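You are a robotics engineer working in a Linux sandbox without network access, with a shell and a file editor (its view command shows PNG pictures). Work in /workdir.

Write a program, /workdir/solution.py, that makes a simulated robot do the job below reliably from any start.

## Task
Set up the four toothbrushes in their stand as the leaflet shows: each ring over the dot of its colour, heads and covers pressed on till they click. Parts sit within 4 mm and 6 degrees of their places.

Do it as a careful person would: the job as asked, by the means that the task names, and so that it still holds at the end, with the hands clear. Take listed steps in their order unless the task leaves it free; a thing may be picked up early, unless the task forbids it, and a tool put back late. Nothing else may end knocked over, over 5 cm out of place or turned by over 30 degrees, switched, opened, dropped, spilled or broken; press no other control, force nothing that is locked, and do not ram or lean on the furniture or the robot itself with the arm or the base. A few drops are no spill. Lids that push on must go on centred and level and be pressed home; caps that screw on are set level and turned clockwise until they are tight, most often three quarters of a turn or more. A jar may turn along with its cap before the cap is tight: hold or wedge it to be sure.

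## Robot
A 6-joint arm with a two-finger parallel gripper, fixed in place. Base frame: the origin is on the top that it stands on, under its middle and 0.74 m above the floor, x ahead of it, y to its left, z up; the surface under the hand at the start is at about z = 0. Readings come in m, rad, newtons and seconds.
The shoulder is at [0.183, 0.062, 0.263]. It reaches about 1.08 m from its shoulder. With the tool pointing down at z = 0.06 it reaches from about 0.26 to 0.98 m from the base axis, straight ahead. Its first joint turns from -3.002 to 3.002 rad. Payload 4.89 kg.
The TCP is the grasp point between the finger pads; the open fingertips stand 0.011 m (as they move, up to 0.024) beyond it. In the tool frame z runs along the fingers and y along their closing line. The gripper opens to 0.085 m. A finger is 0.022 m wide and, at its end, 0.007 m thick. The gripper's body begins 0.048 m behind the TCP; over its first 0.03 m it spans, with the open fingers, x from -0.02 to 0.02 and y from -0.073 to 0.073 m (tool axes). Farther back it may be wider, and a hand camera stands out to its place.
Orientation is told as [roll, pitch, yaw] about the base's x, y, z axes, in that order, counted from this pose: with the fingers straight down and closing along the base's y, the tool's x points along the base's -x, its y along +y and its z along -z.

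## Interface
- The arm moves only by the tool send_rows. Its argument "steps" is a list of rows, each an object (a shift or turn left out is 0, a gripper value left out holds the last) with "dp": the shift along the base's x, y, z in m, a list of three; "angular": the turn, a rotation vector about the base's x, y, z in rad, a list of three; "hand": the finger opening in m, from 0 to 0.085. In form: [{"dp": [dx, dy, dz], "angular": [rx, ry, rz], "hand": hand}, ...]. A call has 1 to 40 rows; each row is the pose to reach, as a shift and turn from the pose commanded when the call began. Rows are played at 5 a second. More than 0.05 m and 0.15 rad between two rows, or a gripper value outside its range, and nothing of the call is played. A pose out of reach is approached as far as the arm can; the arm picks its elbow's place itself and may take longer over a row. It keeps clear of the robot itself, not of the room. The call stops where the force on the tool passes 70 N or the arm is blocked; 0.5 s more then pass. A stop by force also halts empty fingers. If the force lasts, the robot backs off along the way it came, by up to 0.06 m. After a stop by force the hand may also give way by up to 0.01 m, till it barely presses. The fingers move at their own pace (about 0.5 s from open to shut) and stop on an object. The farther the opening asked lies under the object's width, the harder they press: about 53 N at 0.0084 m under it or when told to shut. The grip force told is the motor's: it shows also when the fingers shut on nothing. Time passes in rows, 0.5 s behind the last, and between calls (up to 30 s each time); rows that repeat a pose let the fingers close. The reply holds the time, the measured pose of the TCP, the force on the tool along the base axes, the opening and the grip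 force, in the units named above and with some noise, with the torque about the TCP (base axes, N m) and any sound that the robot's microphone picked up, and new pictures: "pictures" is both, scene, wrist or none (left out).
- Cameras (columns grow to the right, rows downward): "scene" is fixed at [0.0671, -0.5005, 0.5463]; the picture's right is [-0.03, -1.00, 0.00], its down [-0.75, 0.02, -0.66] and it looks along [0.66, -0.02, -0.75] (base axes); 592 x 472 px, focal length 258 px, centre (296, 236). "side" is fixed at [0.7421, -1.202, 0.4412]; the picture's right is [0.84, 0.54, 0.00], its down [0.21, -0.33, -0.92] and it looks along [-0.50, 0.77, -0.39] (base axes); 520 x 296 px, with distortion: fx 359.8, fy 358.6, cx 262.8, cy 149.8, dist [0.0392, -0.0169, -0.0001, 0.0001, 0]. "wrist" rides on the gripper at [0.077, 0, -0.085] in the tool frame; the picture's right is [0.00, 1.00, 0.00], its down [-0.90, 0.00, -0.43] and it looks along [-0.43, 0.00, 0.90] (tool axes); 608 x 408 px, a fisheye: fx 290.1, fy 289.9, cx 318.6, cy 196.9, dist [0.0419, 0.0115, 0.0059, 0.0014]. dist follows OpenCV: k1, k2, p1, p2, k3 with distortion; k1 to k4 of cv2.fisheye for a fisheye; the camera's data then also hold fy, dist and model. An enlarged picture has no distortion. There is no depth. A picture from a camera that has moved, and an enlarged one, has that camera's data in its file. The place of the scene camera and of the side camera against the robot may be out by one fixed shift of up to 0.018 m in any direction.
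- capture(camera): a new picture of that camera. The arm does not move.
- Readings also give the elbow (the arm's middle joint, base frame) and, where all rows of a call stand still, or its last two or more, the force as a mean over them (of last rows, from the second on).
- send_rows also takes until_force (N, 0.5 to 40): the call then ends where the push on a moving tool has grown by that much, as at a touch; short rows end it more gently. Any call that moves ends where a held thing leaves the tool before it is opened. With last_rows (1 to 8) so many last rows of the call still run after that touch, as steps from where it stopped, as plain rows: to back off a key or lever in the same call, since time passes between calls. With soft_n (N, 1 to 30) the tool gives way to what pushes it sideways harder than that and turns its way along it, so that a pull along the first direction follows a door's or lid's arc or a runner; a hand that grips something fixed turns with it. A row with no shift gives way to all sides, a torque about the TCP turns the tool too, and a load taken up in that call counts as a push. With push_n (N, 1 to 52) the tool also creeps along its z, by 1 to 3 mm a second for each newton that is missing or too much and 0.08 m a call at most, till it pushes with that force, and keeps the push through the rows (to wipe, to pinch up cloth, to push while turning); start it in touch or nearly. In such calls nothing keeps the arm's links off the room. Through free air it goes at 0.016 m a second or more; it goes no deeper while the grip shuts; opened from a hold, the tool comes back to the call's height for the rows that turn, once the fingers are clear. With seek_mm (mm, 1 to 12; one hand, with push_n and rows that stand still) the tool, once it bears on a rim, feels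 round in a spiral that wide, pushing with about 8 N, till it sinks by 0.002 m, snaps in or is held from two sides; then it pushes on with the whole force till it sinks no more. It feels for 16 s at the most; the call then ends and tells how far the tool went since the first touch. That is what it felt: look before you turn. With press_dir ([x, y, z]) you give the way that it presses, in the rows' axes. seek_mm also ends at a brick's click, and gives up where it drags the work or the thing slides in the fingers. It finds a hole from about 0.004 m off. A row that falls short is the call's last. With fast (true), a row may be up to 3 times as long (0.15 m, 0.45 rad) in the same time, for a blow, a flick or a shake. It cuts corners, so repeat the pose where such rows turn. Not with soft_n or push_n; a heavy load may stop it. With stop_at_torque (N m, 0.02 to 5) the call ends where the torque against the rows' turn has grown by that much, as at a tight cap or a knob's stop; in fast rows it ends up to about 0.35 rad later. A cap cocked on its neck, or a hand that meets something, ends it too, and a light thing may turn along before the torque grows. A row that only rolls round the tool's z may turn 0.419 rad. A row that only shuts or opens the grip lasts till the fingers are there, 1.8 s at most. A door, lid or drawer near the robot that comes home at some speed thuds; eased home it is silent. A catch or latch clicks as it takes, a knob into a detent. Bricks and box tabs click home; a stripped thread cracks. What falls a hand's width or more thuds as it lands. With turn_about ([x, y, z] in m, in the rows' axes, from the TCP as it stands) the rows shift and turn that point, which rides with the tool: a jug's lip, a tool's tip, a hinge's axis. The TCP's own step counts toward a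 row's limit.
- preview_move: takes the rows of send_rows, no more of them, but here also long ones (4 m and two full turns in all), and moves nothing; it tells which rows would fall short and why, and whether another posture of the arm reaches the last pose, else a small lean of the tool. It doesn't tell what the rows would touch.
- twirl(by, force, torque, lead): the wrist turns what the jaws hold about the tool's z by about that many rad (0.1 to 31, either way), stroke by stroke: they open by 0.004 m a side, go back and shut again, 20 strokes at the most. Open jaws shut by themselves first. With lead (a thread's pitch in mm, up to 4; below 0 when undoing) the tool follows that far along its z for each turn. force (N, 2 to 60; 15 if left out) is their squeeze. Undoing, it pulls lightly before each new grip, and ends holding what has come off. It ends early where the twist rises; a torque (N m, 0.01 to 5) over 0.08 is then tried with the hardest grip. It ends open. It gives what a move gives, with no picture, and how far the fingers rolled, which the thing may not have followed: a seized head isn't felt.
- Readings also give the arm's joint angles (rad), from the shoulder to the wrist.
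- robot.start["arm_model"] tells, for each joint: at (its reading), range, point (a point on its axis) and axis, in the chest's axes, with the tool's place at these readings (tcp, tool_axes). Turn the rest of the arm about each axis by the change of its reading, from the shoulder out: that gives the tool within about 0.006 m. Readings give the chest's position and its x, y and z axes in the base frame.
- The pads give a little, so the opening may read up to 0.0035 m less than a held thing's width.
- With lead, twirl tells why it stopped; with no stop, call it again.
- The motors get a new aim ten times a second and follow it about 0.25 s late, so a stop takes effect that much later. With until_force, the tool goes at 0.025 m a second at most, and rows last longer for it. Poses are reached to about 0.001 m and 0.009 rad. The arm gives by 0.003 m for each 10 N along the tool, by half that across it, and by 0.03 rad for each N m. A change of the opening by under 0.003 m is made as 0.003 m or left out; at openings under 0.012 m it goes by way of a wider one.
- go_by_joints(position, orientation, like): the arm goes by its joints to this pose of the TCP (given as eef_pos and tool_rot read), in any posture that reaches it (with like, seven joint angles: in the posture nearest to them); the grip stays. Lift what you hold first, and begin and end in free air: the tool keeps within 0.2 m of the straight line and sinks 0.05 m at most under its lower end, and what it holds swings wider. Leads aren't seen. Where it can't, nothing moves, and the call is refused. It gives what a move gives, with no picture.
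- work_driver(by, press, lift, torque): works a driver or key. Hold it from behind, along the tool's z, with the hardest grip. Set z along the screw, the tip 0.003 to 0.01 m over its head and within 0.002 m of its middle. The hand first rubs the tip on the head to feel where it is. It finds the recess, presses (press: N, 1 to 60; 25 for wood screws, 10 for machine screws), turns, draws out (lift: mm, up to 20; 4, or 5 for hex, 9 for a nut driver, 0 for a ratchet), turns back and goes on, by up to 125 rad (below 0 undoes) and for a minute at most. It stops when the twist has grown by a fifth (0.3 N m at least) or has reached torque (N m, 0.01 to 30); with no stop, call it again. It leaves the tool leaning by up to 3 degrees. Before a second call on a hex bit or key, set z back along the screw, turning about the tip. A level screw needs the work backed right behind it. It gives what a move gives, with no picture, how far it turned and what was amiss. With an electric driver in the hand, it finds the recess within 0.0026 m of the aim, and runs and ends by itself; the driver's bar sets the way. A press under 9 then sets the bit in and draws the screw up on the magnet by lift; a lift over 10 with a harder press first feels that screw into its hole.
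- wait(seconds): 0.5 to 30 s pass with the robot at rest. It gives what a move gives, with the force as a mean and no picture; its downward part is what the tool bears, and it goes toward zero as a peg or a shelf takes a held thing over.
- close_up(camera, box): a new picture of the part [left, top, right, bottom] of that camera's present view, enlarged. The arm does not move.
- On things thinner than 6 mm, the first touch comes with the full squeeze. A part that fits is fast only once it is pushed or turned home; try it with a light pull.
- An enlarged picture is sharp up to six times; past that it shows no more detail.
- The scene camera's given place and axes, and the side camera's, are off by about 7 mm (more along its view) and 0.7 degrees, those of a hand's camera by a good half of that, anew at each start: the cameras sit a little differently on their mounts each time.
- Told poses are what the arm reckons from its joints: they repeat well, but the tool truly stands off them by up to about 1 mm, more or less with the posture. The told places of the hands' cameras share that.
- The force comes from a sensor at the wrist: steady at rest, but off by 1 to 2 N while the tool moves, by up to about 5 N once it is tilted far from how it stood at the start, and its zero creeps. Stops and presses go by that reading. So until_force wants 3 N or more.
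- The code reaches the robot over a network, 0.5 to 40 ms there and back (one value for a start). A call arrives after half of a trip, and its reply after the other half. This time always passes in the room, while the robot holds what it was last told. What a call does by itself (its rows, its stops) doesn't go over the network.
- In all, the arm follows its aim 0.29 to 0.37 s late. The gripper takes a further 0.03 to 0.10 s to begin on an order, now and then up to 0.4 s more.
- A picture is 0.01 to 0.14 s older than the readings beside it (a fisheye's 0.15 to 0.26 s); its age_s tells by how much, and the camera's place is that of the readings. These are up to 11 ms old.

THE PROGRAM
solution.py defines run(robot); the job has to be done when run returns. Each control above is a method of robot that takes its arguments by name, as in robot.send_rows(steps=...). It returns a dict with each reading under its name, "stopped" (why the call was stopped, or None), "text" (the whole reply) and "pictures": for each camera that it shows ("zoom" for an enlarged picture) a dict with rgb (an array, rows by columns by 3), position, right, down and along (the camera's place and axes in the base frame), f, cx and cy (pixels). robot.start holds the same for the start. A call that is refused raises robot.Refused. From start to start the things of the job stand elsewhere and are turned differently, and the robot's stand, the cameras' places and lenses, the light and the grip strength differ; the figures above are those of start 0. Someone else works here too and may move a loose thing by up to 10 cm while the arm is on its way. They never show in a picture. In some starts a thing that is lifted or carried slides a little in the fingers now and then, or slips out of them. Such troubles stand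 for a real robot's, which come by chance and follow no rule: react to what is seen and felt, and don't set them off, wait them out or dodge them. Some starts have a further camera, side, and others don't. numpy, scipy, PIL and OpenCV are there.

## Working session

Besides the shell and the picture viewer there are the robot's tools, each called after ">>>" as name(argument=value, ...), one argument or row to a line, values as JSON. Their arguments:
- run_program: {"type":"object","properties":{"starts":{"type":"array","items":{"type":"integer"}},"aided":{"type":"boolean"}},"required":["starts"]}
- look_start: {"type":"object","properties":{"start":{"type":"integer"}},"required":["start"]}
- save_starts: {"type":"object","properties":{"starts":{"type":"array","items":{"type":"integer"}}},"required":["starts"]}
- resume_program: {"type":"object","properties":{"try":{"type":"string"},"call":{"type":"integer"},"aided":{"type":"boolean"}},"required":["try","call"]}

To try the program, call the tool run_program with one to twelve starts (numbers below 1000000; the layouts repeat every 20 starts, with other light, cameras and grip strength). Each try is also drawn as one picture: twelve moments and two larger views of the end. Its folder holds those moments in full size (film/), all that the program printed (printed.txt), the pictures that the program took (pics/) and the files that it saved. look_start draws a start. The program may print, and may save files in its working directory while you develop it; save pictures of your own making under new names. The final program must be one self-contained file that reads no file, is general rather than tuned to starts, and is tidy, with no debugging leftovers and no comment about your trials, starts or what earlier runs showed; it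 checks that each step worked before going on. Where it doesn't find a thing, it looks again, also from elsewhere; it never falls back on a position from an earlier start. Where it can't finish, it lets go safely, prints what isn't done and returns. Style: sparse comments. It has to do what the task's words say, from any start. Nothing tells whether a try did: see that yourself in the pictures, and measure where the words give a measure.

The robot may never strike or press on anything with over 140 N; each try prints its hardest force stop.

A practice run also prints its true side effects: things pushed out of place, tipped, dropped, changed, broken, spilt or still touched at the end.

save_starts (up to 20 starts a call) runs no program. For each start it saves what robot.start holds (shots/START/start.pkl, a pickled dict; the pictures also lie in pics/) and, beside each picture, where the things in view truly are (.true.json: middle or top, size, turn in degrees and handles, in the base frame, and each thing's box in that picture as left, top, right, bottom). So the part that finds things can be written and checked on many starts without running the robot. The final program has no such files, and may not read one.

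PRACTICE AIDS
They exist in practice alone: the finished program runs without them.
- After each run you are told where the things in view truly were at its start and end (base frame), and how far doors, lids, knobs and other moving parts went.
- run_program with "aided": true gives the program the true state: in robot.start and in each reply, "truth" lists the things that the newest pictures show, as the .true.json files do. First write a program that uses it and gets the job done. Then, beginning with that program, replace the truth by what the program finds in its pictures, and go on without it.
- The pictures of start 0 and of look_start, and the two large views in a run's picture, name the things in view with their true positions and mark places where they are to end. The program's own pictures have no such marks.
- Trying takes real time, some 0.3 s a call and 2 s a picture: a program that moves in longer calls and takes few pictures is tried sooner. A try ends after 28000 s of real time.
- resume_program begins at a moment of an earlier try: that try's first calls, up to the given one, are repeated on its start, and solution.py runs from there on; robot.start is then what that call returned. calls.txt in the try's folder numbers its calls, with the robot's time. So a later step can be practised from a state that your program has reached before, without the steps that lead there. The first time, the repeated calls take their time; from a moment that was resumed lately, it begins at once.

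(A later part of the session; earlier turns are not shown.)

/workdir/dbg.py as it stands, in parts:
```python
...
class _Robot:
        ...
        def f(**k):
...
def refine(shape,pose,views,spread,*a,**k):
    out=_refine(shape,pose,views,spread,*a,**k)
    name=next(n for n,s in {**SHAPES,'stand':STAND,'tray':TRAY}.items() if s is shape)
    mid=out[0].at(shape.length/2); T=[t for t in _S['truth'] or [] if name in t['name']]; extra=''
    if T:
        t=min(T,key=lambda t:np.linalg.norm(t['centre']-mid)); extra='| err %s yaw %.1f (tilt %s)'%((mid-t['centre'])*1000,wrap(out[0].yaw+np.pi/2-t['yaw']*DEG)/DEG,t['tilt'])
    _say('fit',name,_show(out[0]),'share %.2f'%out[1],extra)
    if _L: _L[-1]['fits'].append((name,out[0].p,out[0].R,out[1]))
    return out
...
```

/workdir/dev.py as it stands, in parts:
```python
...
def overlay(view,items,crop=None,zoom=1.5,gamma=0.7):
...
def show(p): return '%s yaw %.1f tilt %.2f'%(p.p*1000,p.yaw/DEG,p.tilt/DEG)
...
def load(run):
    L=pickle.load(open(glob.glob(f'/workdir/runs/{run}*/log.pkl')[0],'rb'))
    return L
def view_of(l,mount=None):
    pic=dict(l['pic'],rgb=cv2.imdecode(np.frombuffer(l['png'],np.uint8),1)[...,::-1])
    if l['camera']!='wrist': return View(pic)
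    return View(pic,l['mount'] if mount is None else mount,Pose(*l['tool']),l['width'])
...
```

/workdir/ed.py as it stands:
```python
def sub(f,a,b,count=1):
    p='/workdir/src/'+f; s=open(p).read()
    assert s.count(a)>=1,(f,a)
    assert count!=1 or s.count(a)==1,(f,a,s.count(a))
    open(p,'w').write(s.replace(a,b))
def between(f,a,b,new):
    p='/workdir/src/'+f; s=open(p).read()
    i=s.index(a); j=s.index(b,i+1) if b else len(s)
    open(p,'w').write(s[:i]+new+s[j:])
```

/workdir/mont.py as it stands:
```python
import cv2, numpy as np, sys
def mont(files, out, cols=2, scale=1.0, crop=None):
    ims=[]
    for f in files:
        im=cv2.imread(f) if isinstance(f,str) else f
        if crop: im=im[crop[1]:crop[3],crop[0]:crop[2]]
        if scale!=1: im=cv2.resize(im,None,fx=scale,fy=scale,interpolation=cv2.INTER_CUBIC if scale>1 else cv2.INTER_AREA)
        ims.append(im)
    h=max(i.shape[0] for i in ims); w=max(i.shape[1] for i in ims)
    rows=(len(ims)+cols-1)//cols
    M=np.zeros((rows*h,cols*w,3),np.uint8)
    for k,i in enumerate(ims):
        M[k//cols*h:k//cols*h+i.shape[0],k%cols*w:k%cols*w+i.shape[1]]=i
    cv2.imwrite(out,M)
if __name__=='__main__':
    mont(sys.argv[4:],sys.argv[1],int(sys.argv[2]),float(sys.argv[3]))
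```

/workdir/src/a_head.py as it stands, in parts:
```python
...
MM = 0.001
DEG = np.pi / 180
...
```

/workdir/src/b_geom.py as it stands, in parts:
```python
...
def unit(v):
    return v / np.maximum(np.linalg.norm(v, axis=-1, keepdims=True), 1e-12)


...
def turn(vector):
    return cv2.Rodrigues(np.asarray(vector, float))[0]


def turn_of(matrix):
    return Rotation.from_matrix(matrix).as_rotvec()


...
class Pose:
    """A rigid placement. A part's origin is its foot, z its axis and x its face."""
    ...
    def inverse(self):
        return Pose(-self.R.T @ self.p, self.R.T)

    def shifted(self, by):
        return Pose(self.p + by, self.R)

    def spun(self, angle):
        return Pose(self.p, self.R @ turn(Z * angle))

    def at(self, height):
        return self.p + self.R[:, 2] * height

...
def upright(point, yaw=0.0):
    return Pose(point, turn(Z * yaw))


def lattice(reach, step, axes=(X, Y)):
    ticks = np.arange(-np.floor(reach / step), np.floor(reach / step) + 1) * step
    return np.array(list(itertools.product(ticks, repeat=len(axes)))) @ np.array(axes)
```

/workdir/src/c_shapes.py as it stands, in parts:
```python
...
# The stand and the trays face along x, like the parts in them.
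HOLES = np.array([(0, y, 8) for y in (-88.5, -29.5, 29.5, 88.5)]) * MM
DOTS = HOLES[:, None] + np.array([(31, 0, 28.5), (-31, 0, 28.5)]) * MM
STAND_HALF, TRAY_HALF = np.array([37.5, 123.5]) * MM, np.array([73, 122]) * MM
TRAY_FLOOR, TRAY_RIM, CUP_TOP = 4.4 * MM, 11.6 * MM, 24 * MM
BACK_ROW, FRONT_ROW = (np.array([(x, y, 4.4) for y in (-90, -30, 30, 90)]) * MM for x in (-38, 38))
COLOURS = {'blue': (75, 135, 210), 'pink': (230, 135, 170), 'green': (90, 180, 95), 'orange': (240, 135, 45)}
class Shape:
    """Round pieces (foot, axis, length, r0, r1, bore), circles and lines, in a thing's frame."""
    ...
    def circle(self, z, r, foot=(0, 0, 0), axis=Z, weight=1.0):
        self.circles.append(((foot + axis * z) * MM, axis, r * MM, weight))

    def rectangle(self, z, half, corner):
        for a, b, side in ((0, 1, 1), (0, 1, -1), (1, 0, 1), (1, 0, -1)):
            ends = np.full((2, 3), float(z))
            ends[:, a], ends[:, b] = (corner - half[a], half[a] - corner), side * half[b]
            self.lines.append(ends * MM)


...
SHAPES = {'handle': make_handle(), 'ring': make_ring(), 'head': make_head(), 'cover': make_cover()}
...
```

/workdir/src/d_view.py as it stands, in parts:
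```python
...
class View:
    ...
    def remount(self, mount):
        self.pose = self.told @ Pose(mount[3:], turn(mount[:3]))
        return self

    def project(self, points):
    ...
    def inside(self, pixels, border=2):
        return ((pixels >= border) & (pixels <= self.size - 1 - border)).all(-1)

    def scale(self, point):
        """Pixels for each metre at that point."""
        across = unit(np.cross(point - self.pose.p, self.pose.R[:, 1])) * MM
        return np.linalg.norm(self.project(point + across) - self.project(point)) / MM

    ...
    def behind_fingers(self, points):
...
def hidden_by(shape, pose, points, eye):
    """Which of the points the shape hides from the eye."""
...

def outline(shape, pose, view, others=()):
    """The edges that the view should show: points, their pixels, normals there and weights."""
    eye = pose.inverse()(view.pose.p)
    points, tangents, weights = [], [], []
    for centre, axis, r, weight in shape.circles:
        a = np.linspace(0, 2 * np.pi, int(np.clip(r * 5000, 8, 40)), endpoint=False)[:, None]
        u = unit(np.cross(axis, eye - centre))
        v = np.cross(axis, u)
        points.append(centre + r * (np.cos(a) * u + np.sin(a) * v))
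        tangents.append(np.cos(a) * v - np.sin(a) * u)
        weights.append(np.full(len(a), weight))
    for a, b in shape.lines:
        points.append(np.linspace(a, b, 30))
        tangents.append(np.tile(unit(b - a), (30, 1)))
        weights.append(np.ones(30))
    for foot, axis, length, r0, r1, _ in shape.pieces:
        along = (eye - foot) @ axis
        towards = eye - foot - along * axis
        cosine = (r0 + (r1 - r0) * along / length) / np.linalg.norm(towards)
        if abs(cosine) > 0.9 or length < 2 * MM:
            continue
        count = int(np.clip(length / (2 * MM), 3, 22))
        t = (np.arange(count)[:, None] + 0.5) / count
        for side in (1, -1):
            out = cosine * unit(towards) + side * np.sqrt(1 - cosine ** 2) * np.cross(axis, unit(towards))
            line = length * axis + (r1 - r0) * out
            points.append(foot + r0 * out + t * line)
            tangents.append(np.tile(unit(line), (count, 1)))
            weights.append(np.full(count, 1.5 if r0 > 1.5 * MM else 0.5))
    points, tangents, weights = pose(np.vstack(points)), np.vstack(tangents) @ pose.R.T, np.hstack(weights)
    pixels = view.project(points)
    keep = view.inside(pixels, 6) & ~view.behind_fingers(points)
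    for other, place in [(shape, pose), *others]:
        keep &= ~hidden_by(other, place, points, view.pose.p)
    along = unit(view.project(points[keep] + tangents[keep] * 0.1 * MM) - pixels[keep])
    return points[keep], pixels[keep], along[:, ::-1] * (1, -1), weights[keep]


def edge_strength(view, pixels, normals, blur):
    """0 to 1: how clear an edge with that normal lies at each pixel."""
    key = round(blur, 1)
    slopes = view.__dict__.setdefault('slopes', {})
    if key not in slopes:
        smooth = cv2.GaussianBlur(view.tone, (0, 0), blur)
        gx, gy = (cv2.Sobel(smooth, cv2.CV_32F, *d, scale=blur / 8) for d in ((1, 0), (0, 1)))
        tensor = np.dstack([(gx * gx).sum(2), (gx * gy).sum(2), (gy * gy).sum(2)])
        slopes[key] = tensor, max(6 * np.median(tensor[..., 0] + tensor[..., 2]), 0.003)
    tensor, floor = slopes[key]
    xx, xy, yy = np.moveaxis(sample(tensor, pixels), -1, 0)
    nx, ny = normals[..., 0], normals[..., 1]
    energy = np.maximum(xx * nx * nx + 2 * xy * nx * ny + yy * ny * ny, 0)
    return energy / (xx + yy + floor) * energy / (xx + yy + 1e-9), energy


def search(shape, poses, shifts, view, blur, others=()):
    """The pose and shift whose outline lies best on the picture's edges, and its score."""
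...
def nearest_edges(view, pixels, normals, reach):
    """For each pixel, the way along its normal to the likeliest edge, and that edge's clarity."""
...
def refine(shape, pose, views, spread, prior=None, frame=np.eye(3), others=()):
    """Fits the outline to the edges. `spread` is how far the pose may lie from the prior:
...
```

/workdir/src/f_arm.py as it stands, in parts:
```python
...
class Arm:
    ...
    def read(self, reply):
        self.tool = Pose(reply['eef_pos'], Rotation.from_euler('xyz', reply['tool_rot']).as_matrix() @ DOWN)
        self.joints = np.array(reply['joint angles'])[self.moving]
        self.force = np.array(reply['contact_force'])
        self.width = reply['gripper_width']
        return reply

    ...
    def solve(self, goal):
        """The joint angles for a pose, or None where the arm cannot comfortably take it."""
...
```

View /workdir/v/a.png

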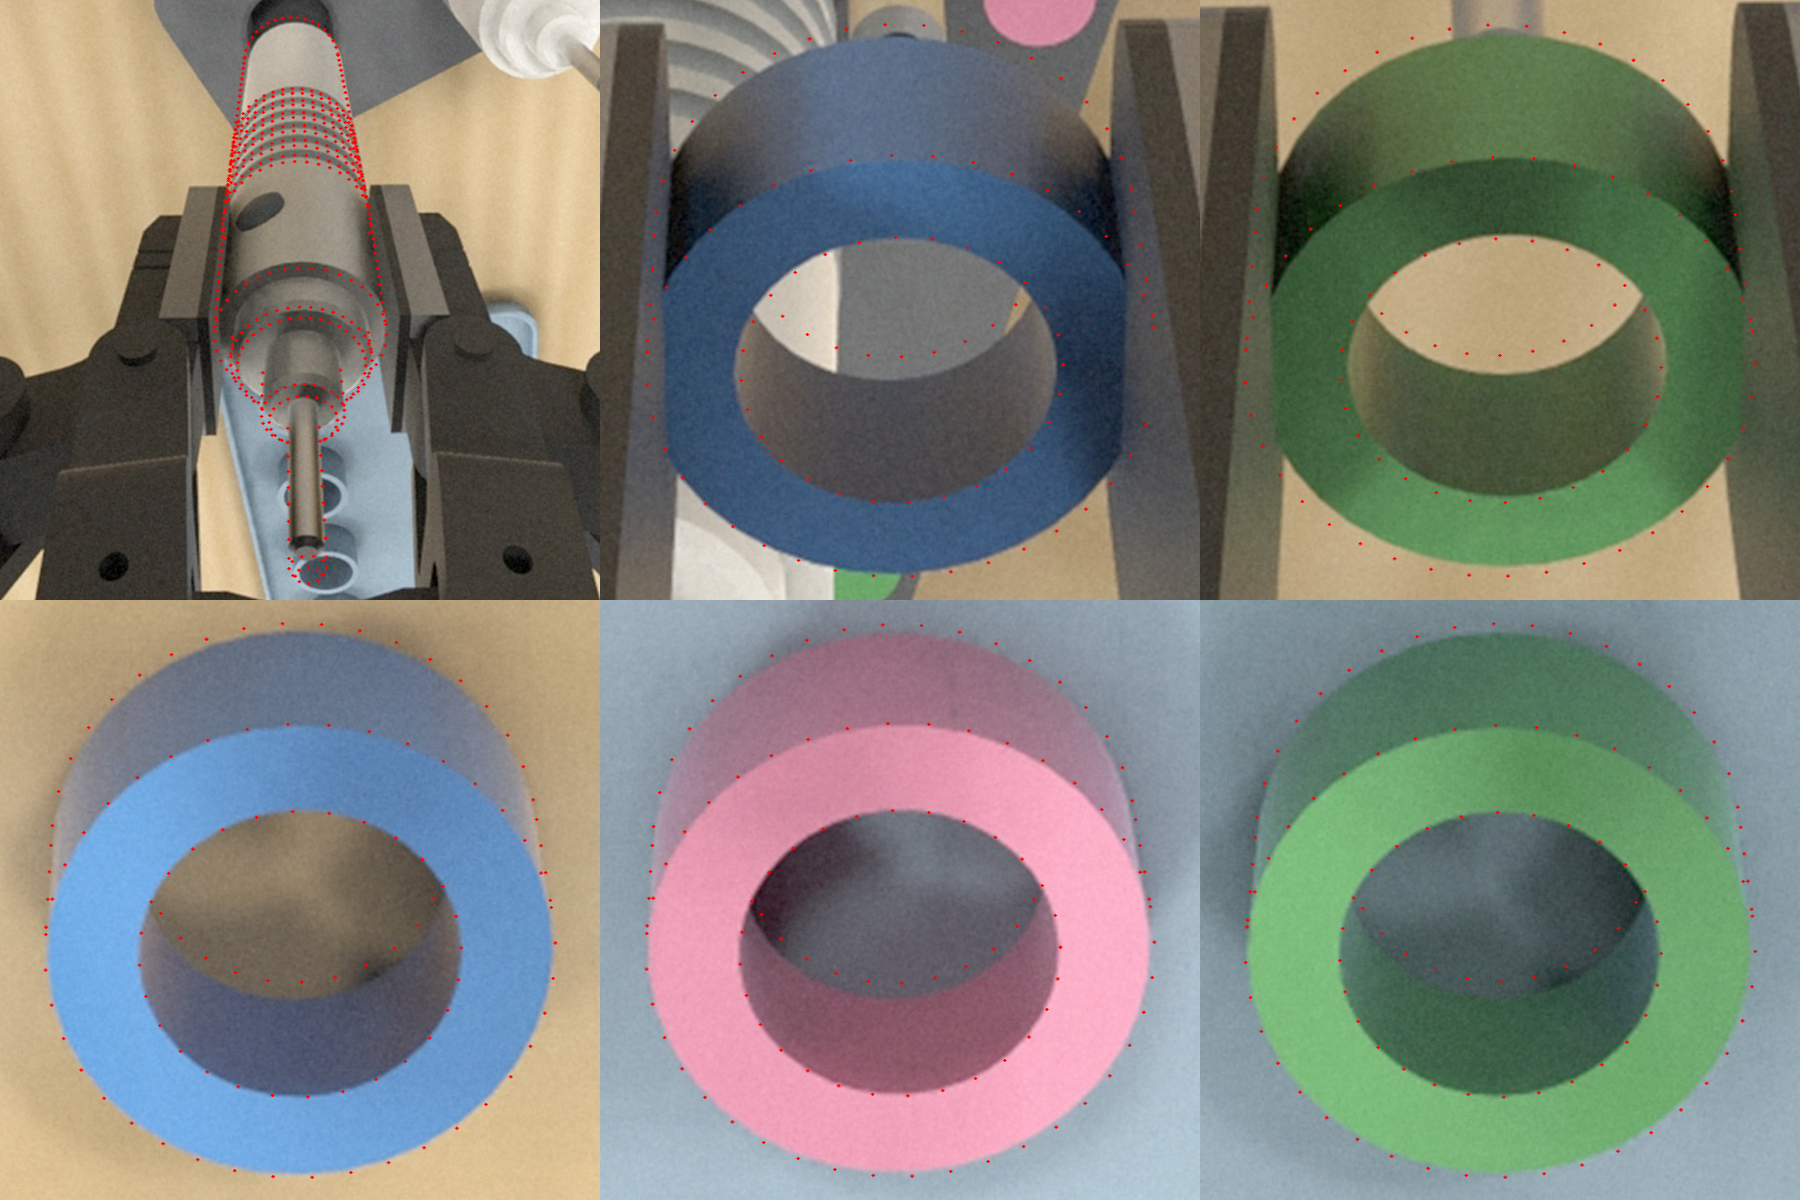

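```bash
cd /workdir && cat > dims.py <<'E'
from dev import *
_s=open('src/d_view.py').read(); _s=_s[_s.index('def outline'):_s.index('def edge_strength')]
_s=_s.replace('def outline','def outline_all').replace('int(np.clip(r * 5000, 8, 40))','(40 if weight>=0.5 else 24) if r>0.0015 else 10').replace('int(np.clip(length / (2 * MM), 3, 22))','10').replace('or length < 2 * MM','or length<1.5*MM')
_s=_s[:_s.index('    keep = view.inside')]+'''    if not full: return pixels
    keep = view.inside(pixels, 6) & ~view.behind_fingers(points)
    for other, place in [(shape, pose), *others]:
        keep &= ~hidden_by(other, place, points, view.pose.p)
    along = unit(view.project(points + tangents * 0.1 * MM) - pixels)
    return points, pixels, along[:, ::-1] * (1, -1), weights*keep
'''
exec(_s.replace('others=()','others=(),full=True'))
def fit_dims(make,P,items,reaches=(0.7,0.5,0.35,0.25,0.2,0.15),soft=1.0):
    """items: [view,pose,spread(6),others]"""
    P=dict(P); P0=dict(P); names=list(P); n=len(names); priors=[it[1] for it in items]
    for reach in np.array(reaches)*MM:
        A=[];b=[];w=[];wd=[]; sh=make(**P); pert=[make(**{**P,k:P[k]+0.02}) for k in names]
        for j,(v,pose,spread,oth) in enumerate(items):
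            pts,px,nr,wt=outline_all(sh,pose,v,oth); k=wt>0; sc=v.scale(pose.at(sh.length/2))
            way,cl=nearest_edges(v,px[k],nr[k],max(reach*sc,1.0))
            J=np.zeros((k.sum(),n+6*len(items)))
            for i,s2 in enumerate(pert):
                q=outline_all(s2,pose,v,full=False)
                if q.shape==px.shape: J[:,i]=((q-px)*nr).sum(1)[k]/0.02/sc
            sl=np.stack([((v.project(pts+0.1*MM*e)-px)*nr).sum(1) for e in np.eye(3)],1)[k]/(0.1*MM*sc)
            J[:,n+6*j:n+6*j+6]=np.hstack([sl,np.cross(pts[k]-pose.p,sl)])
            A.append(J);b.append(way/sc);w.append(cl*wt[k]/wt.sum());wd.append(np.full(k.sum(),max(reach,1/sc)))
        A=np.vstack(A);b=np.hstack(b);w=np.hstack(w);wd=np.hstack(wd)
        pull=np.r_[np.full(n,1/soft**2),np.hstack([1/np.array(it[2])**2 for it in items])]
        off=np.r_[[P[k]-P0[k] for k in names],np.hstack([np.r_[it[1].p-p.p,turn_of(it[1].R@p.R.T)] for it,p in zip(items,priors)])]
        st=np.zeros(A.shape[1])
        for _ in range(5):
            ww=w/(1+(2*(b-A@st)/wd)**2)**2*30/(wd/2)**2
            H=A.T*ww@A+np.diag(pull); st=np.linalg.solve(H,A.T@(ww*b)-pull*off)
        for i,k in enumerate(names): P[k]+=st[i]
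        for j,it in enumerate(items):
            d=st[n+6*j:n+6*j+6]; it[1]=Pose(it[1].p+d[:3],turn(d[3:])@it[1].R)
    sd=np.sqrt(np.diag(np.linalg.inv(H)))[:n]
    print(' '.join('%s=%.2f(%.2f)'%(k,P[k],s) for k,s in zip(names,sd)),'share %.2f'%((w*(np.abs(b-A@st)<wd)).sum()/len(items)))
    return P
E
cat > t7.py <<'E'
from dims import *
L=load('014')
def ring(h,ro,ri):
    s=Shape(h,ro); s.piece(0,h,ro,bore=ri)
    for z,r in itertools.product((0,h),(ri,ro)): s.circle(z,r)
    return s
items=[]
for i,l in enumerate(L):
    if l['fits'] and l['fits'][0][0]=='ring' and not l['held'] and l['fits'][0][1][2]<0.05:
        n,p,R,q=l['fits'][0]; items.append([view_of(l),Pose(p,R),(0.002,0.002,1e-5,1e-5,1e-5,1e-5),()])
P=fit_dims(ring,dict(h=8.2,ro=9.05,ri=5.8),items)
items=[]
for i in (27,31,36):
    l=L[i]; v=view_of(l); n,p,R=l['held']; items.append([v,v.tool@Pose(p,R),(0.002,0.002,3e-4,1e-2,1e-2,1e-5),()])
P=fit_dims(ring,dict(h=8.2,ro=9.05,ri=5.8),items)
for it in items: print(show(it[0].tool.inverse()@it[1]))
def handle(r,rt,zb,r2,z2,z3,r3,rc,zc,rs,zs,s0,sw,sp,rr):
    s=Shape(147,13.5)
    for piece in ((0,83,r),(83,zb,r,rt),(zb,z2,r2),(z2,z3,r2,r3),(z3,zc,rc),(zc,zc+1,rc,rc-1),(zc+1,zs,rs),(zs,zs+.8,rs,rs-.65)): s.piece(*piece)
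    for z,q in ((zb,rt),(z2,r2),(z3,r3),(zc,rc),(zc+1,rc-1),(z3,rc),(zb,r2)): s.circle(z,q)
    s.circle(zs,rs,weight=3); s.circle(zs+.8,rs-.65,weight=3)
    for k in range(6):
        s.circle(s0+k*sp,rr,weight=.3); s.circle(s0+k*sp+sw,rr,weight=.3)
    return s
P0=dict(r=13.4,rt=12.7,zb=112,r2=10,z2=117,z3=118,r3=9,rc=5.4,zc=126.2,rs=1.95,zs=146.2,s0=50.5,sw=2.4,sp=6,rr=13.55)
items=[]
for i,l in enumerate(L):
    for n,p,R,q in l['fits']:
        if n=='handle' and not l['held']:
            p=p.copy(); 
            if p[2]>0.006: p[2]=0.008
            items.append([view_of(l),Pose(p,R),(0.002,0.002,1e-4,3e-3,3e-3,1e-5),()])
print(len(items)); P=fit_dims(handle,P0,items)
ims=[overlay(it[0],[(handle(**P),it[1])],900) for it in items[:2]]
prev=None
for i,l in enumerate(L):
    if l['held'] and l['held'][0]=='handle' and not L[i-1]['held']:
        v=view_of(l); n,p,R=l['held']; items.append([v,v.tool@Pose(p,R),(0.002,0.002,5e-4,1e-2,1e-2,1e-5),()]); print(i,p*1000)
print(len(items)); P=fit_dims(handle,P,items,(1,.7,.5,.35,.25,.2,.15))
for it in items[-4:]: print(show(it[0].tool.inverse()@it[1]))
ims=[overlay(it[0],[(handle(**P),it[1])],900) for it in (items[0],items[-1])]
mont(ims,'v/a.png',2)
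E
python3 t7.py
```

```text
h=8.42(0.09) ro=9.11(0.02) ri=5.79(0.02) share 0.83
h=7.55(0.08) ro=9.11(0.03) ri=5.85(0.02) share 0.60
[-1.03 -0.19 25.95] yaw 0.1 tilt 179.41
[ 2.33  0.04 26.94] yaw -45.1 tilt 179.56
[-1.52  0.3  25.63] yaw -0.0 tilt 179.84
8
r=13.28(0.05) rt=12.68(0.04) zb=112.29(0.40) r2=9.95(0.03) z2=117.19(0.39) z3=118.08(0.40) r3=8.92(0.05) rc=5.40(0.03) zc=125.95(0.37) rs=1.94(0.01) zs=145.53(0.32) s0=50.61(0.62) sw=3.12(0.28) sp=5.88(0.09) rr=13.41(0.08) share 0.62
9 [ -0.52   0.   109.71]
13 [  0.1    0.   110.41]
17 [  0.22   0.   110.61]
22 [ -0.03   0.   110.21]
12
r=13.31(0.04) rt=12.70(0.04) zb=111.92(0.34) r2=9.98(0.03) z2=116.81(0.34) z3=117.73(0.34) r3=8.93(0.05) rc=5.40(0.02) zc=125.54(0.31) rs=1.93(0.01) zs=145.12(0.27) s0=50.43(0.54) sw=3.16(0.22) sp=5.86(0.07) rr=13.48(0.06) share 0.57
[ -1.26   0.18 109.88] yaw -0.1 tilt 179.90
[ -1.1    1.06 110.89] yaw -30.2 tilt 179.24
[ -0.19   0.15 111.14] yaw -0.3 tilt 179.75
[ -1.03   0.87 110.47] yaw -30.1 tilt 179.66
```

View /workdir/v/a.png

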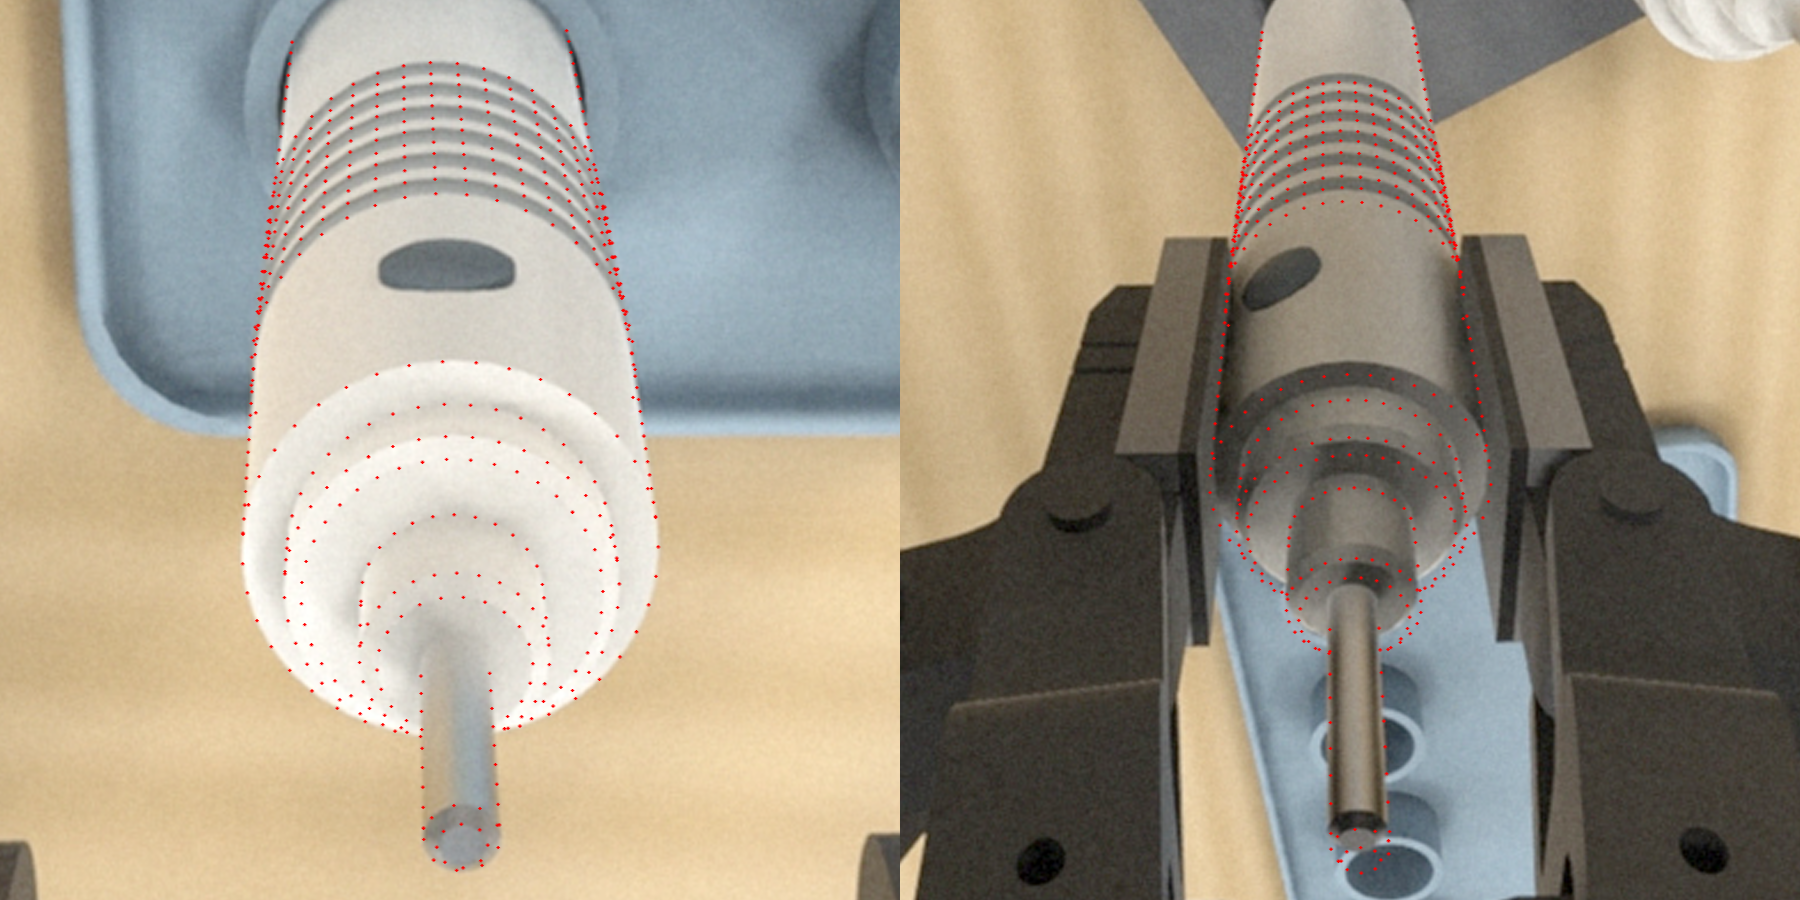

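```bash
cd /workdir && cat > t8.py <<'E'
from dims import *
L=load('014')
S=[]
for i,l in enumerate(L):
    for n,p,R,q in l['fits']:
        if n=='stand' and q>0.5 and i>0:
            v=view_of(l); pose=Pose(p,R); px=[]
            for d in DOTS.reshape(-1,3):
                s=Shape(1,0,clear=True); s.circle(0,4.6)
                pp=Pose(pose(d),pose.R)
                oth=[(SHAPES['handle'],Pose(pose(h),pose.R)) for h in HOLES[:max(0,(i-6)//4)]]
                if l['held']: oth.append((SHAPES['handle'],v.tool@Pose(*l['held'][1:])))
                if len(outline(s,pp,v,oth)[0])<22: px.append([np.nan]*2); continue
                f,sh=refine(s,pp,[v],(.002,.002,1e-5,1e-5,1e-5,1e-5))
                px.append(v.project(f.p) if sh>0.7 else [np.nan]*2)
            px=np.array(px); S.append((i,v,px,pose)); print(i,np.isfinite(px[:,0]).sum(),np.linalg.norm(v.pose.p-pose.at(.036)))
st=S[-1][3]
def go(S,free):
    f0=[v.focal.copy() for _,v,_,_ in S]
    def mis(x):
        d=st.shifted(x[6:9]).spun(x[9])(DOTS.reshape(-1,3)*(1+x[10],1+x[11],1)); r=[]
        for (i,v,px,_),f in zip(S,f0):
            v.focal=f*(1+x[12]); r.append(np.nan_to_num((v.remount(x[:6]).project(d)-px).ravel()/v.scale(st.p)/MM)); v.focal=f
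        return np.hstack(r+[x[10:]*np.where(free,0,1e5)])
    fit=least_squares(mis,np.zeros(13),x_scale=MM); x=fit.x
    rms=np.sqrt((fit.fun**2).sum()/(fit.fun!=0).sum()); sd=np.sqrt(np.diag(np.linalg.inv(fit.jac.T@fit.jac)))*rms
    print(free,'rot',x[:3]/DEG,'t',x[3:6]*1000,sd[3:6]*1000,'z %.2f'%((st.p[2]+x[8])*1000),'dims',31*(1+x[10]),59*(1+x[11]),'f %.4f'%x[12],sd[10:]*100,'rms %.3f'%rms)
for T in (S[:5],S):
  for free in ([0,0,0],[1,0,0],[1,1,0],[1,0,1],[1,1,1]): go(T,free)
E
python3 t8.py; python3 - <<'E'
import json
print(json.dumps(json.load(open('/workdir/shots/0/pics/000_scene.true.json')))[:1500])
E
```

```text
1 8 0.22139298861939968
2 8 0.24016431218540926
3 8 0.2588273600851386
4 8 0.26915717092916286
5 8 0.2597405428378429
9 4 0.2488945624749722
10 4 0.25355611563675867
13 3 0.24166741454831353
14 3 0.2456105164269481
17 6 0.23681535768922743
18 5 0.23865766775525596
19 6 0.2409851828944823
22 2 0.2388289857078922
23 1 0.23947470568200266
[0, 0, 0] rot [-0.    0.8   0.46] t [-2.18  1.57  0.79] [0.22 0.21 0.09] z -0.14 dims 30.999999968709332 59.00000014486398 f 0.0000 [0. 0. 0.] rms 0.142
[1, 0, 0] rot [-0.    0.8   0.45] t [-2.17  1.57  0.8 ] [0.22 0.22 0.09] z -0.14 dims 30.991741289019586 59.00000008609984 f 0.0000 [0.07 0.   0.  ] rms 0.142
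[1, 1, 0] rot [0.01 0.8  0.4 ] t [-2.13  1.99 -1.68] [0.22 0.26 0.89] z -0.12 dims 31.30271425110198 59.59982267071533 f 0.0000 [0.36 0.36 0.  ] rms 0.137
[1, 0, 1] rot [0.02 0.77 0.44] t [-2.07  1.66 -0.7 ] [0.22 0.21 0.57] z -0.20 dims 30.985141350033565 59.00000004137466 f 0.0068 [0.07 0.   0.25] rms 0.137
[1, 1, 1] rot [0.02 0.78 0.41] t [-2.08  1.91 -1.82] [0.22 0.26 0.89] z -0.16 dims 31.200298096165792 59.410151945494185 f 0.0042 [0.43 0.43 0.3 ] rms 0.136
[0, 0, 0] rot [-0.    0.71  0.44] t [-1.84  1.7   0.22] [0.45 0.55 0.22] z -0.16 dims 31.00000064154729 59.000008986217324 f 0.0000 [0. 0. 0.] rms 0.434
[1, 0, 0] rot [-0.05  0.73  0.44] t [-1.93  1.51  0.1 ] [0.45 0.55 0.23] z -0.16 dims 31.096020167337205 59.00000990229171 f 0.0000 [0.17 0.   0.  ] rms 0.430
[1, 1, 0] rot [0.02 0.73 0.4 ] t [-1.87  2.23 -2.79] [0.15 0.19 0.11] z -0.02 dims 31.437030004912604 59.865179761301235 f 0.0000 [0.07 0.04 0.  ] rms 0.146
[1, 0, 1] rot [-0.04  0.72  0.44] t [-1.89  1.53 -0.85] [0.46 0.56 1.6 ] z -0.20 dims 31.095850263432443 59.00000987519507 f 0.0042 [0.17 0.   0.71] rms 0.431
[1, 1, 1] rot [0.02 0.72 0.4 ] t [-1.87  2.24 -2.98] [0.16 0.19 0.55] z -0.03 dims 31.436892656929693 59.86489629851034 f 0.0008 [0.07 0.04 0.24] rms 0.147
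{"time_s": 0.0, "things": [{"name": "toothbrush stand", "centre": [0.351, -0.481, 0.018], "size": [0.25, 0.076, 0.036], "yaw": -157.0, "tilt": 0, "foot_top_z": [0.0, 0.036], "box": [254, 245, 325, 354]}, {"name": "toothbrush handle", "centre": [0.247, -0.88, 0.078], "size": [0.027, 0.027, 0.147], "yaw": 90.0, "tilt": 0, "foot_top_z": [0.004, 0.151], "box": [477, 305, 530, 343]}, {"name": "blue marker ring", "centre": [0.409, -0.815, 0.004], "size": [0.019, 0.018, 0.009], "yaw": 111.0, "tilt": 0, "foot_top_z": [0.0, 0.009], "box": [418, 268, 427, 277]}, {"name": "toothbrush handle", "centre": [0.247, -0.82, 0.078], "size": [0.027, 0.027, 0.147], "yaw": 90.0, "tilt": 0, "foot_top_z": [0.004, 0.151], "box": [448, 306, 494, 344]}, {"name": "pink marker ring", "centre": [0.323, -0.88, 0.008], "size": [0.019, 0.018, 0.009], "yaw": 90.0, "tilt": 0, "foot_top_z": [0.004, 0.013], "box": [459, 299, 470, 308]}, {"name": "toothbrush handle", "centre": [0.247, -0.76, 0.078], "size": [0.027, 0.027, 0.147], "yaw": 90.0, "tilt": 0, "foot_top_z": [0.004, 0.151], "box": [418, 306, 457, 344]}, {"name": "green marker ring", "centre": [0.323, -0.7, 0.008], "size": [0.019, 0.018, 0.009], "yaw": 90.0, "tilt": 0, "foot_top_z": [0.004, 0.013], "box": [380, 300, 390, 310]}, {"name": "toothbrush handle", "centre": [0.247, -0.7, 0.078], "size": [0.027, 0.027, 0.147], "yaw": 90.0, "tilt": 0, "foot_top_z": [0.004, 0.151], "box": [388, 307, 420, 345]}, {"name": "orange marker ring", "centre": [0.348, -0.81
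```

```bash
cd /workdir && python3 - <<'E'
import json,collections
S=collections.defaultdict(set)
for s in range(20):
    for t in json.load(open(f'/workdir/shots/{s}/pics/000_scene.true.json'))['things']:
        if 'ring' not in t['name']: S[t['name']].add((tuple(t['size']),tuple(t['foot_top_z'])))
for k,v in S.items(): print(k,v)
from ed import *
sub('c_shapes.py','(-88.5, -29.5, 29.5, 88.5)','(-90, -30, 30, 90)')
sub('c_shapes.py','[(31, 0, 28.5), (-31, 0, 28.5)]','[(31.5, 0, 28.5), (-31.5, 0, 28.5)]')
E
python3 t8.py | tail -5
cat > t7.py <<'E'
from dims import *
L=load('014'); M=np.r_[np.radians([0.02,0.73,0.40]),np.array([-1.87,2.3,-3.25])*MM]
vo=lambda l:view_of(l,M)
def pre(sh,v,pose,r=2.5*MM): return search(sh,[pose],lattice(r,0.3*MM),v,0.3*MM)[0]
def ring(h,ro,ri):
    s=Shape(h,ro); s.piece(0,h,ro,bore=ri)
    for z,r in itertools.product((0,h),(ri,ro)): s.circle(z,r)
    return s
items=[]
for i,l in enumerate(L):
    if l['fits'] and l['fits'][0][0]=='ring' and not l['held'] and l['fits'][0][1][2]<0.05:
        n,p,R,q=l['fits'][0]; items.append([vo(l),pre(SHAPES['ring'],vo(l),Pose(p,R)),(0.002,0.002,1e-5,1e-5,1e-5,1e-5),()])
P=fit_dims(ring,dict(h=8.5,ro=9.25,ri=5.9),items)
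items=[]
for i in (27,31,36):
    l=L[i]; v=vo(l); n,p,R=l['held']; items.append([v,pre(ring(**P),v,v.tool@Pose(p,R)),(0.002,0.002,3e-4,1e-2,1e-2,1e-5),()])
P=fit_dims(ring,P,items)
for it in items: print(show(it[0].tool.inverse()@it[1]))
def handle(r,rt,zb,r2,z2,z3,r3,rc,zc,rs,zs,s0,sw,sp,rr):
    s=Shape(147,13.5)
    for piece in ((0,83,r),(83,zb,r,rt),(zb,z2,r2),(z2,z3,r2,r3),(z3,zc,rc),(zc,zc+1,rc,rc-1),(zc+1,zs,rs),(zs,zs+.8,rs,rs-.65)): s.piece(*piece)
    for z,q in ((zb,rt),(z2,r2),(z3,r3),(zc,rc),(zc+1,rc-1),(z3,rc),(zb,r2)): s.circle(z,q)
    s.circle(zs,rs,weight=3); s.circle(zs+.8,rs-.65,weight=3)
    for k in range(6):
        s.circle(s0+k*sp,rr,weight=.3); s.circle(s0+k*sp+sw,rr,weight=.3)
    return s
P0=dict(r=13.5,rt=12.9,zb=112,r2=10.1,z2=117,z3=118,r3=9.1,rc=5.5,zc=126,rs=2,zs=146.2,s0=50.5,sw=3,sp=6,rr=13.65)
items=[]
for i,l in enumerate(L):
    for n,p,R,q in l['fits']:
        if n=='handle' and not l['held']:
            p=p.copy(); 
            if p[2]>0.006: p[2]=0.008
            items.append([vo(l),pre(handle(**P0),vo(l),Pose(p,R)),(0.002,0.002,1e-4,3e-3,3e-3,1e-5),()])
print(len(items)); P=fit_dims(handle,P0,items)
for i,l in enumerate(L):
    if l['held'] and l['held'][0]=='handle' and not L[i-1]['held']:
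        v=vo(l); n,p,R=l['held']; items.append([v,pre(handle(**P),v,v.tool@Pose(p,R)),(0.002,0.002,5e-4,1e-2,1e-2,1e-5),()]); print(i,p*1000)
print(len(items)); P=fit_dims(handle,P,items,(.7,.5,.35,.25,.2,.15))
for it in items[-4:]: print(show(it[0].tool.inverse()@it[1]))
ims=[overlay(it[0],[(handle(**P),it[1])],900) for it in (items[0],items[-1])]
mont(ims,'v/a.png',2)
E
python3 t7.py
```

```text
toothbrush stand {((0.25, 0.076, 0.036), (0.0, 0.036))}
toothbrush handle {((0.027, 0.027, 0.147), (0.004, 0.151))}
sonic brush head {((0.013, 0.015, 0.066), (0.004, 0.07))}
travel cover {((0.026, 0.026, 0.086), (0.004, 0.091))}
[0, 0, 0] rot [0.02 0.73 0.4 ] t [-1.87  2.32 -3.25] [0.16 0.2  0.08] z -0.01 dims 30.999999936124233 58.99999855634908 f 0.0000 [0. 0. 0.] rms 0.157
[1, 0, 0] rot [0.03 0.73 0.4 ] t [-1.86  2.34 -3.23] [0.17 0.2  0.08] z -0.01 dims 30.99071827086573 58.99999846510954 f 0.0000 [0.06 0.   0.  ] rms 0.158
[1, 1, 0] rot [0.02 0.73 0.4 ] t [-1.87  2.24 -2.8 ] [0.15 0.19 0.11] z -0.03 dims 30.939529124407827 58.87019171795966 f 0.0000 [0.06 0.04 0.  ] rms 0.146
[1, 0, 1] rot [0.03 0.72 0.4 ] t [-1.85  2.35 -3.33] [0.17 0.2  0.58] z -0.01 dims 30.99070617122158 58.999998463626966 f 0.0004 [0.06 0.   0.26] rms 0.158
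[1, 1, 1] rot [0.02 0.72 0.4 ] t [-1.86  2.24 -2.97] [0.16 0.19 0.54] z -0.03 dims 30.939403803739378 58.86993337586015 f 0.0008 [0.06 0.04 0.24] rms 0.146
h=8.65(0.10) ro=9.34(0.02) ri=5.95(0.02) share 0.83
h=7.82(0.08) ro=9.44(0.03) ri=6.05(0.02) share 0.68
[-2.59  0.06 25.95] yaw 0.1 tilt 179.38
[ 0.9   0.29 26.96] yaw -45.1 tilt 179.51
[-3.1   0.56 25.63] yaw -0.0 tilt 179.85
8
r=13.63(0.05) rt=13.03(0.04) zb=111.85(0.40) r2=10.22(0.03) z2=116.91(0.40) z3=117.81(0.40) r3=9.17(0.05) rc=5.54(0.03) zc=125.93(0.37) rs=1.99(0.01) zs=146.03(0.33) s0=51.17(0.63) sw=2.84(0.31) sp=6.08(0.10) rr=13.70(0.09) share 0.62
9 [ -0.52   0.   109.71]
13 [  0.1    0.   110.41]
17 [  0.22   0.   110.61]
22 [ -0.03   0.   110.21]
12
r=13.64(0.04) rt=13.02(0.04) zb=111.93(0.34) r2=10.22(0.03) z2=116.99(0.33) z3=117.89(0.33) r3=9.18(0.05) rc=5.51(0.02) zc=125.97(0.31) rs=1.97(0.01) zs=146.14(0.26) s0=51.55(0.54) sw=2.82(0.23) sp=6.03(0.08) rr=13.72(0.08) share 0.62
[ -1.32   0.29 109.73] yaw -0.1 tilt 179.80
[ -2.12   1.23 110.32] yaw -30.2 tilt 179.35
[ -1.1    0.32 110.42] yaw -0.3 tilt 179.78
[ -0.84   1.09 110.02] yaw -30.1 tilt 179.64
```

View /workdir/v/a.png

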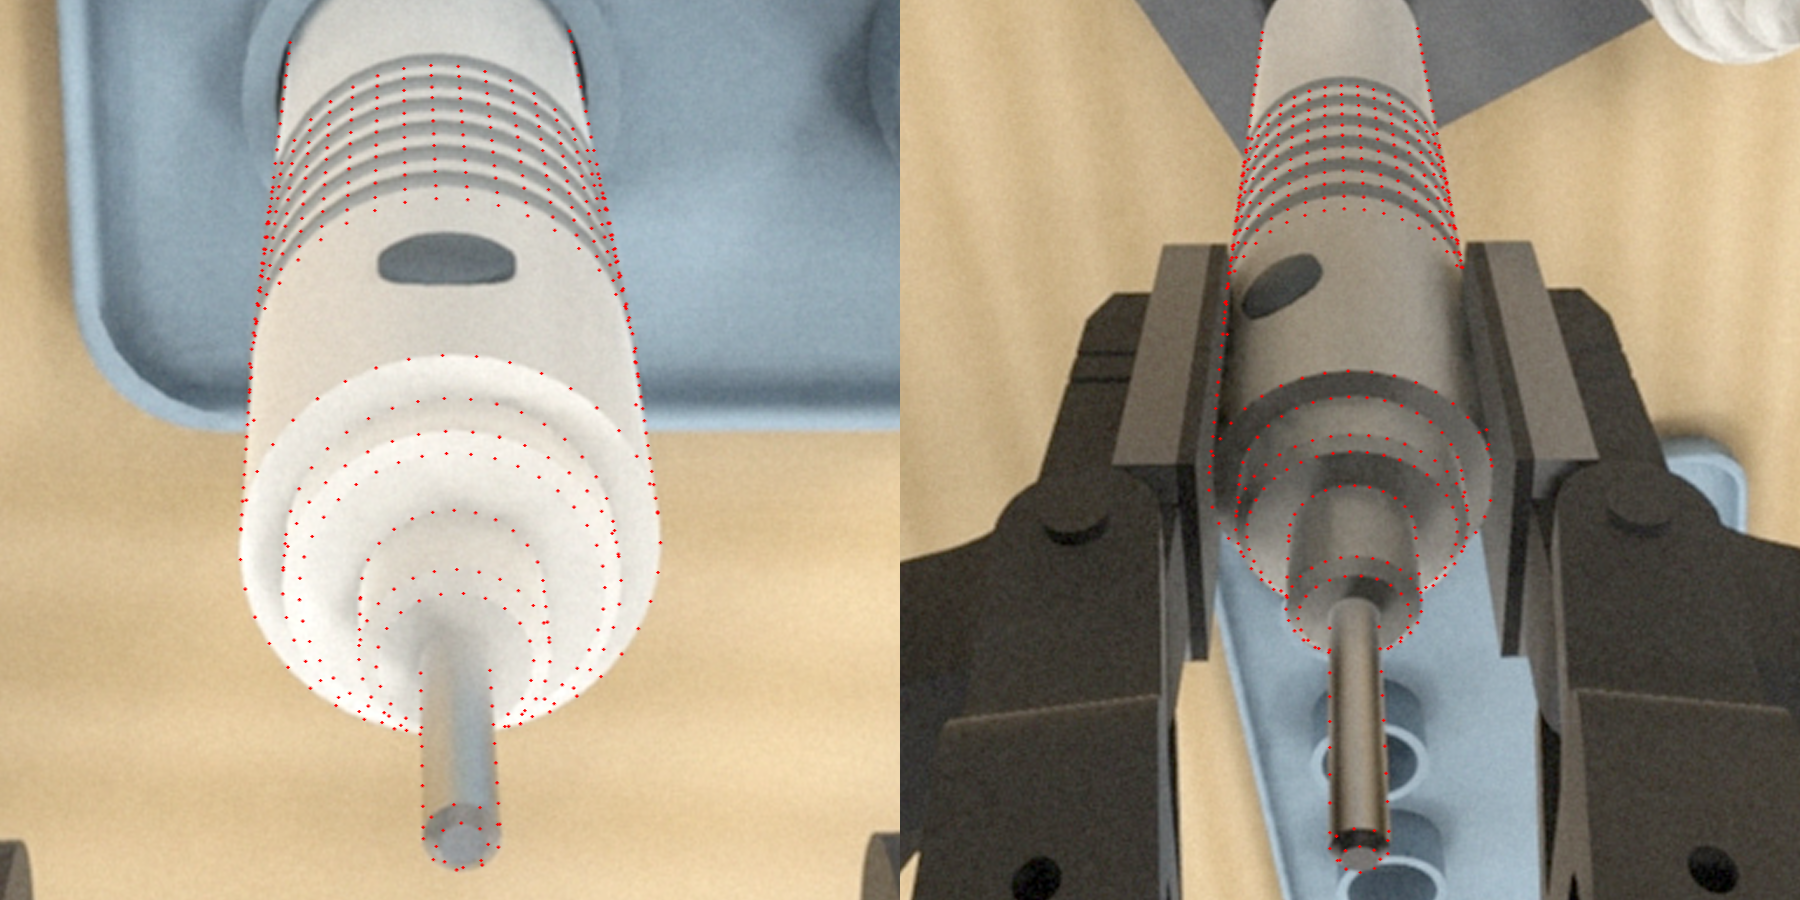

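```bash
cd /workdir && cat > t7.py <<'E'
from dims import *
L=load('014'); M=np.r_[np.radians([0.02,0.73,0.40]),np.array([-1.87,2.3,-3.25])*MM]
vo=lambda l:view_of(l,M)
def tray(hx,hy,w):
    s=Shape(11.6,0,clear=True); s.rectangle(11.6,np.array([hx,hy]),16); s.rectangle(11.6,np.array([hx,hy])-w,16); return s
items=[]
for i,l in enumerate(L):
    f=[f for f in l['fits'] if f[0]=='tray']
    if f:
        n,p,R,q=max(f,key=lambda f:f[3]); print(i,p*1000,q); items.append([vo(l),Pose(p,R),(0.003,0.003,1e-5,1e-5,1e-5,1e-2),()])
P=fit_dims(tray,dict(hx=74,hy=123.5,w=2.7),items,(2,1.5,1,.7,.5,.5),soft=2)
for it in items: print(show(it[1]))
def stand(r):
    s=Shape(36.5,0,clear=True)
    for d in DOTS.reshape(-1,3): s.circle(0,r,d/MM)
    return s
it2=[[vo(L[i]),Pose(*L[i]['fits'][-1][1:3]),(0.01,0.01,.01,.01,.01,.01),()] for i in range(1,6)]
fit_dims(stand,dict(r=4.6),it2,(2,1.5,1,.7,.5,.3,.2))
mont([overlay(it[0],[(tray(**P),it[1])],900) for it in items],'v/a.png',2)
import json
for s in range(20):
    T=json.load(open(f'/workdir/shots/{s}/pics/000_scene.true.json'))['things']
    H=np.array([t['centre'] for t in T if 'handle' in t['name']]); yaw=[t['yaw'] for t in T if 'handle' in t['name']][0]
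    f=upright(H.mean(0)*(1,1,0),(yaw-90)*DEG); f=f.shifted(f.R[:,0]*0.038)
    st=[t for t in T if 'stand' in t['name']][0]
    print(s,'tray',f.p[:2]*1000,yaw,'stand',st['centre'][:2],st['yaw'],' '.join('%s%s'%(t['name'][0],np.round(f.inverse()(t['centre'])*1000).astype(int).tolist()) for t in T if 'ring' in t['name']))
E
python3 t7.py
```

```text
6 [ 283.49 -210.84    0.  ] 0.5545723393220061
7 [ 286.1  -788.42   -0.  ] 0.5404603311915535
hx=74.08(0.24) hy=124.02(0.27) w=3.59(0.27) share 0.60
[ 283.37 -211.53    0.  ] yaw 0.2 tilt 0.00
[ 286.24 -788.73   -0.  ] yaw 0.3 tilt 0.00
r=4.60(0.02) share 0.97
0 tray [ 285. -790.] 90.0 stand [0.351, -0.481] -157.0 b[124, -25, 4] p[38, -90, 8] g[38, 90, 8] o[63, -25, 8]
1 tray [ 235. -840.] 90.0 stand [0.238, -0.542] 73.0 b[8, 55, 8] p[38, -90, 8] g[38, 90, 8] o[104, 59, 4]
2 tray [ 335. -790.] 90.0 stand [0.328, -0.578] -4.0 b[58, 48, 8] p[38, -90, 8] g[38, 90, 8] o[38, -30, 8]
3 tray [ 336.47 -755.87] 97.0 stand [0.357, -0.539] 174.0 b[162, -6, 4] p[38, -90, 8] g[38, 90, 8] o[118, -64, 4]
4 tray [ 335. -840.] 90.0 stand [0.396, -0.557] 133.0 b[52, -29, 8] p[38, -90, 8] g[38, 90, 8] o[97, -17, 4]
5 tray [ 331.75 -828.  ] 90.0 stand [0.42, -0.538] 67.0 b[116, -33, 4] p[37, -90, 8] g[38, 90, 8] o[116, 72, 4]
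6 tray [ 335. -840.] 90.0 stand [0.323, -0.565] 133.0 b[20, 39, 8] p[38, -90, 8] g[38, 90, 8] o[116, 7, 4]
7 tray [ 335. -840.] 90.0 stand [0.356, -0.527] 50.0 b[19, -29, 8] p[38, -90, 8] g[38, 90, 8] o[110, 50, 4]
8 tray [ 335. -790.] 90.0 stand [0.394, -0.481] 126.0 b[38, 30, 8] p[38, -90, 8] g[38, 90, 8] o[122, -8, 4]
9 tray [ 335. -790.] 90.0 stand [0.398, -0.478] -123.0 b[116, 50, 4] p[38, -90, 8] g[38, 90, 8] o[122, 5, 4]
10 tray [ 335. -790.] 90.0 stand [0.324, -0.51] 97.0 b[61, 35, 8] p[38, -90, 8] g[38, 90, 8] o[38, -30, 8]
11 tray [ 330.47 -786.13] 83.0 stand [0.329, -0.568] 7.0 b[61, 14, 8] p[37, -90, 8] g[39, 90, 8] o[60, -25, 8]
12 tray [ 285. -790.] 90.0 stand [0.302, -0.565] 177.0 b[88, 85, 4] p[38, -90, 8] g[38, 90, 8] o[122, 42, 4]
13 tray [ 285. -840.] 90.0 stand [0.353, -0.544] 61.0 b[16, 3, 8] p[38, -90, 8] g[38, 90, 8] o[119, 72, 4]
14 tray [ 335. -840.] 90.0 stand [0.398, -0.538] 124.0 b[121, 5, 4] p[38, -90, 8] g[38, 90, 8] o[54, 48, 8]
15 tray [ 284.28 -762.55] 77.0 stand [0.345, -0.506] -20.0 b[62, 34, 8] p[38, -89, 8] g[37, 90, 8] o[87, -43, 4]
16 tray [ 335.48 -793.67] 92.0 stand [0.335, -0.499] -58.0 b[89, -15, 4] p[38, -90, 8] g[38, 90, 8] o[118, 25, 4]
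17 tray [ 334.49 -774.66] 89.0 stand [0.342, -0.512] 144.0 b[105, -51, 4] p[38, -90, 8] g[38, 90, 8] o[58, -35, 8]
18 tray [ 335. -740.] 90.0 stand [0.335, -0.543] 9.0 b[22, 56, 8] p[38, -90, 8] g[38, 90, 8] o[130, 14, 4]
19 tray [ 335. -790.] 90.0 stand [0.402, -0.5] -177.0 b[4, -41, 8] p[38, -90, 8] g[38, 90, 8] o[1, 82, 8]
```

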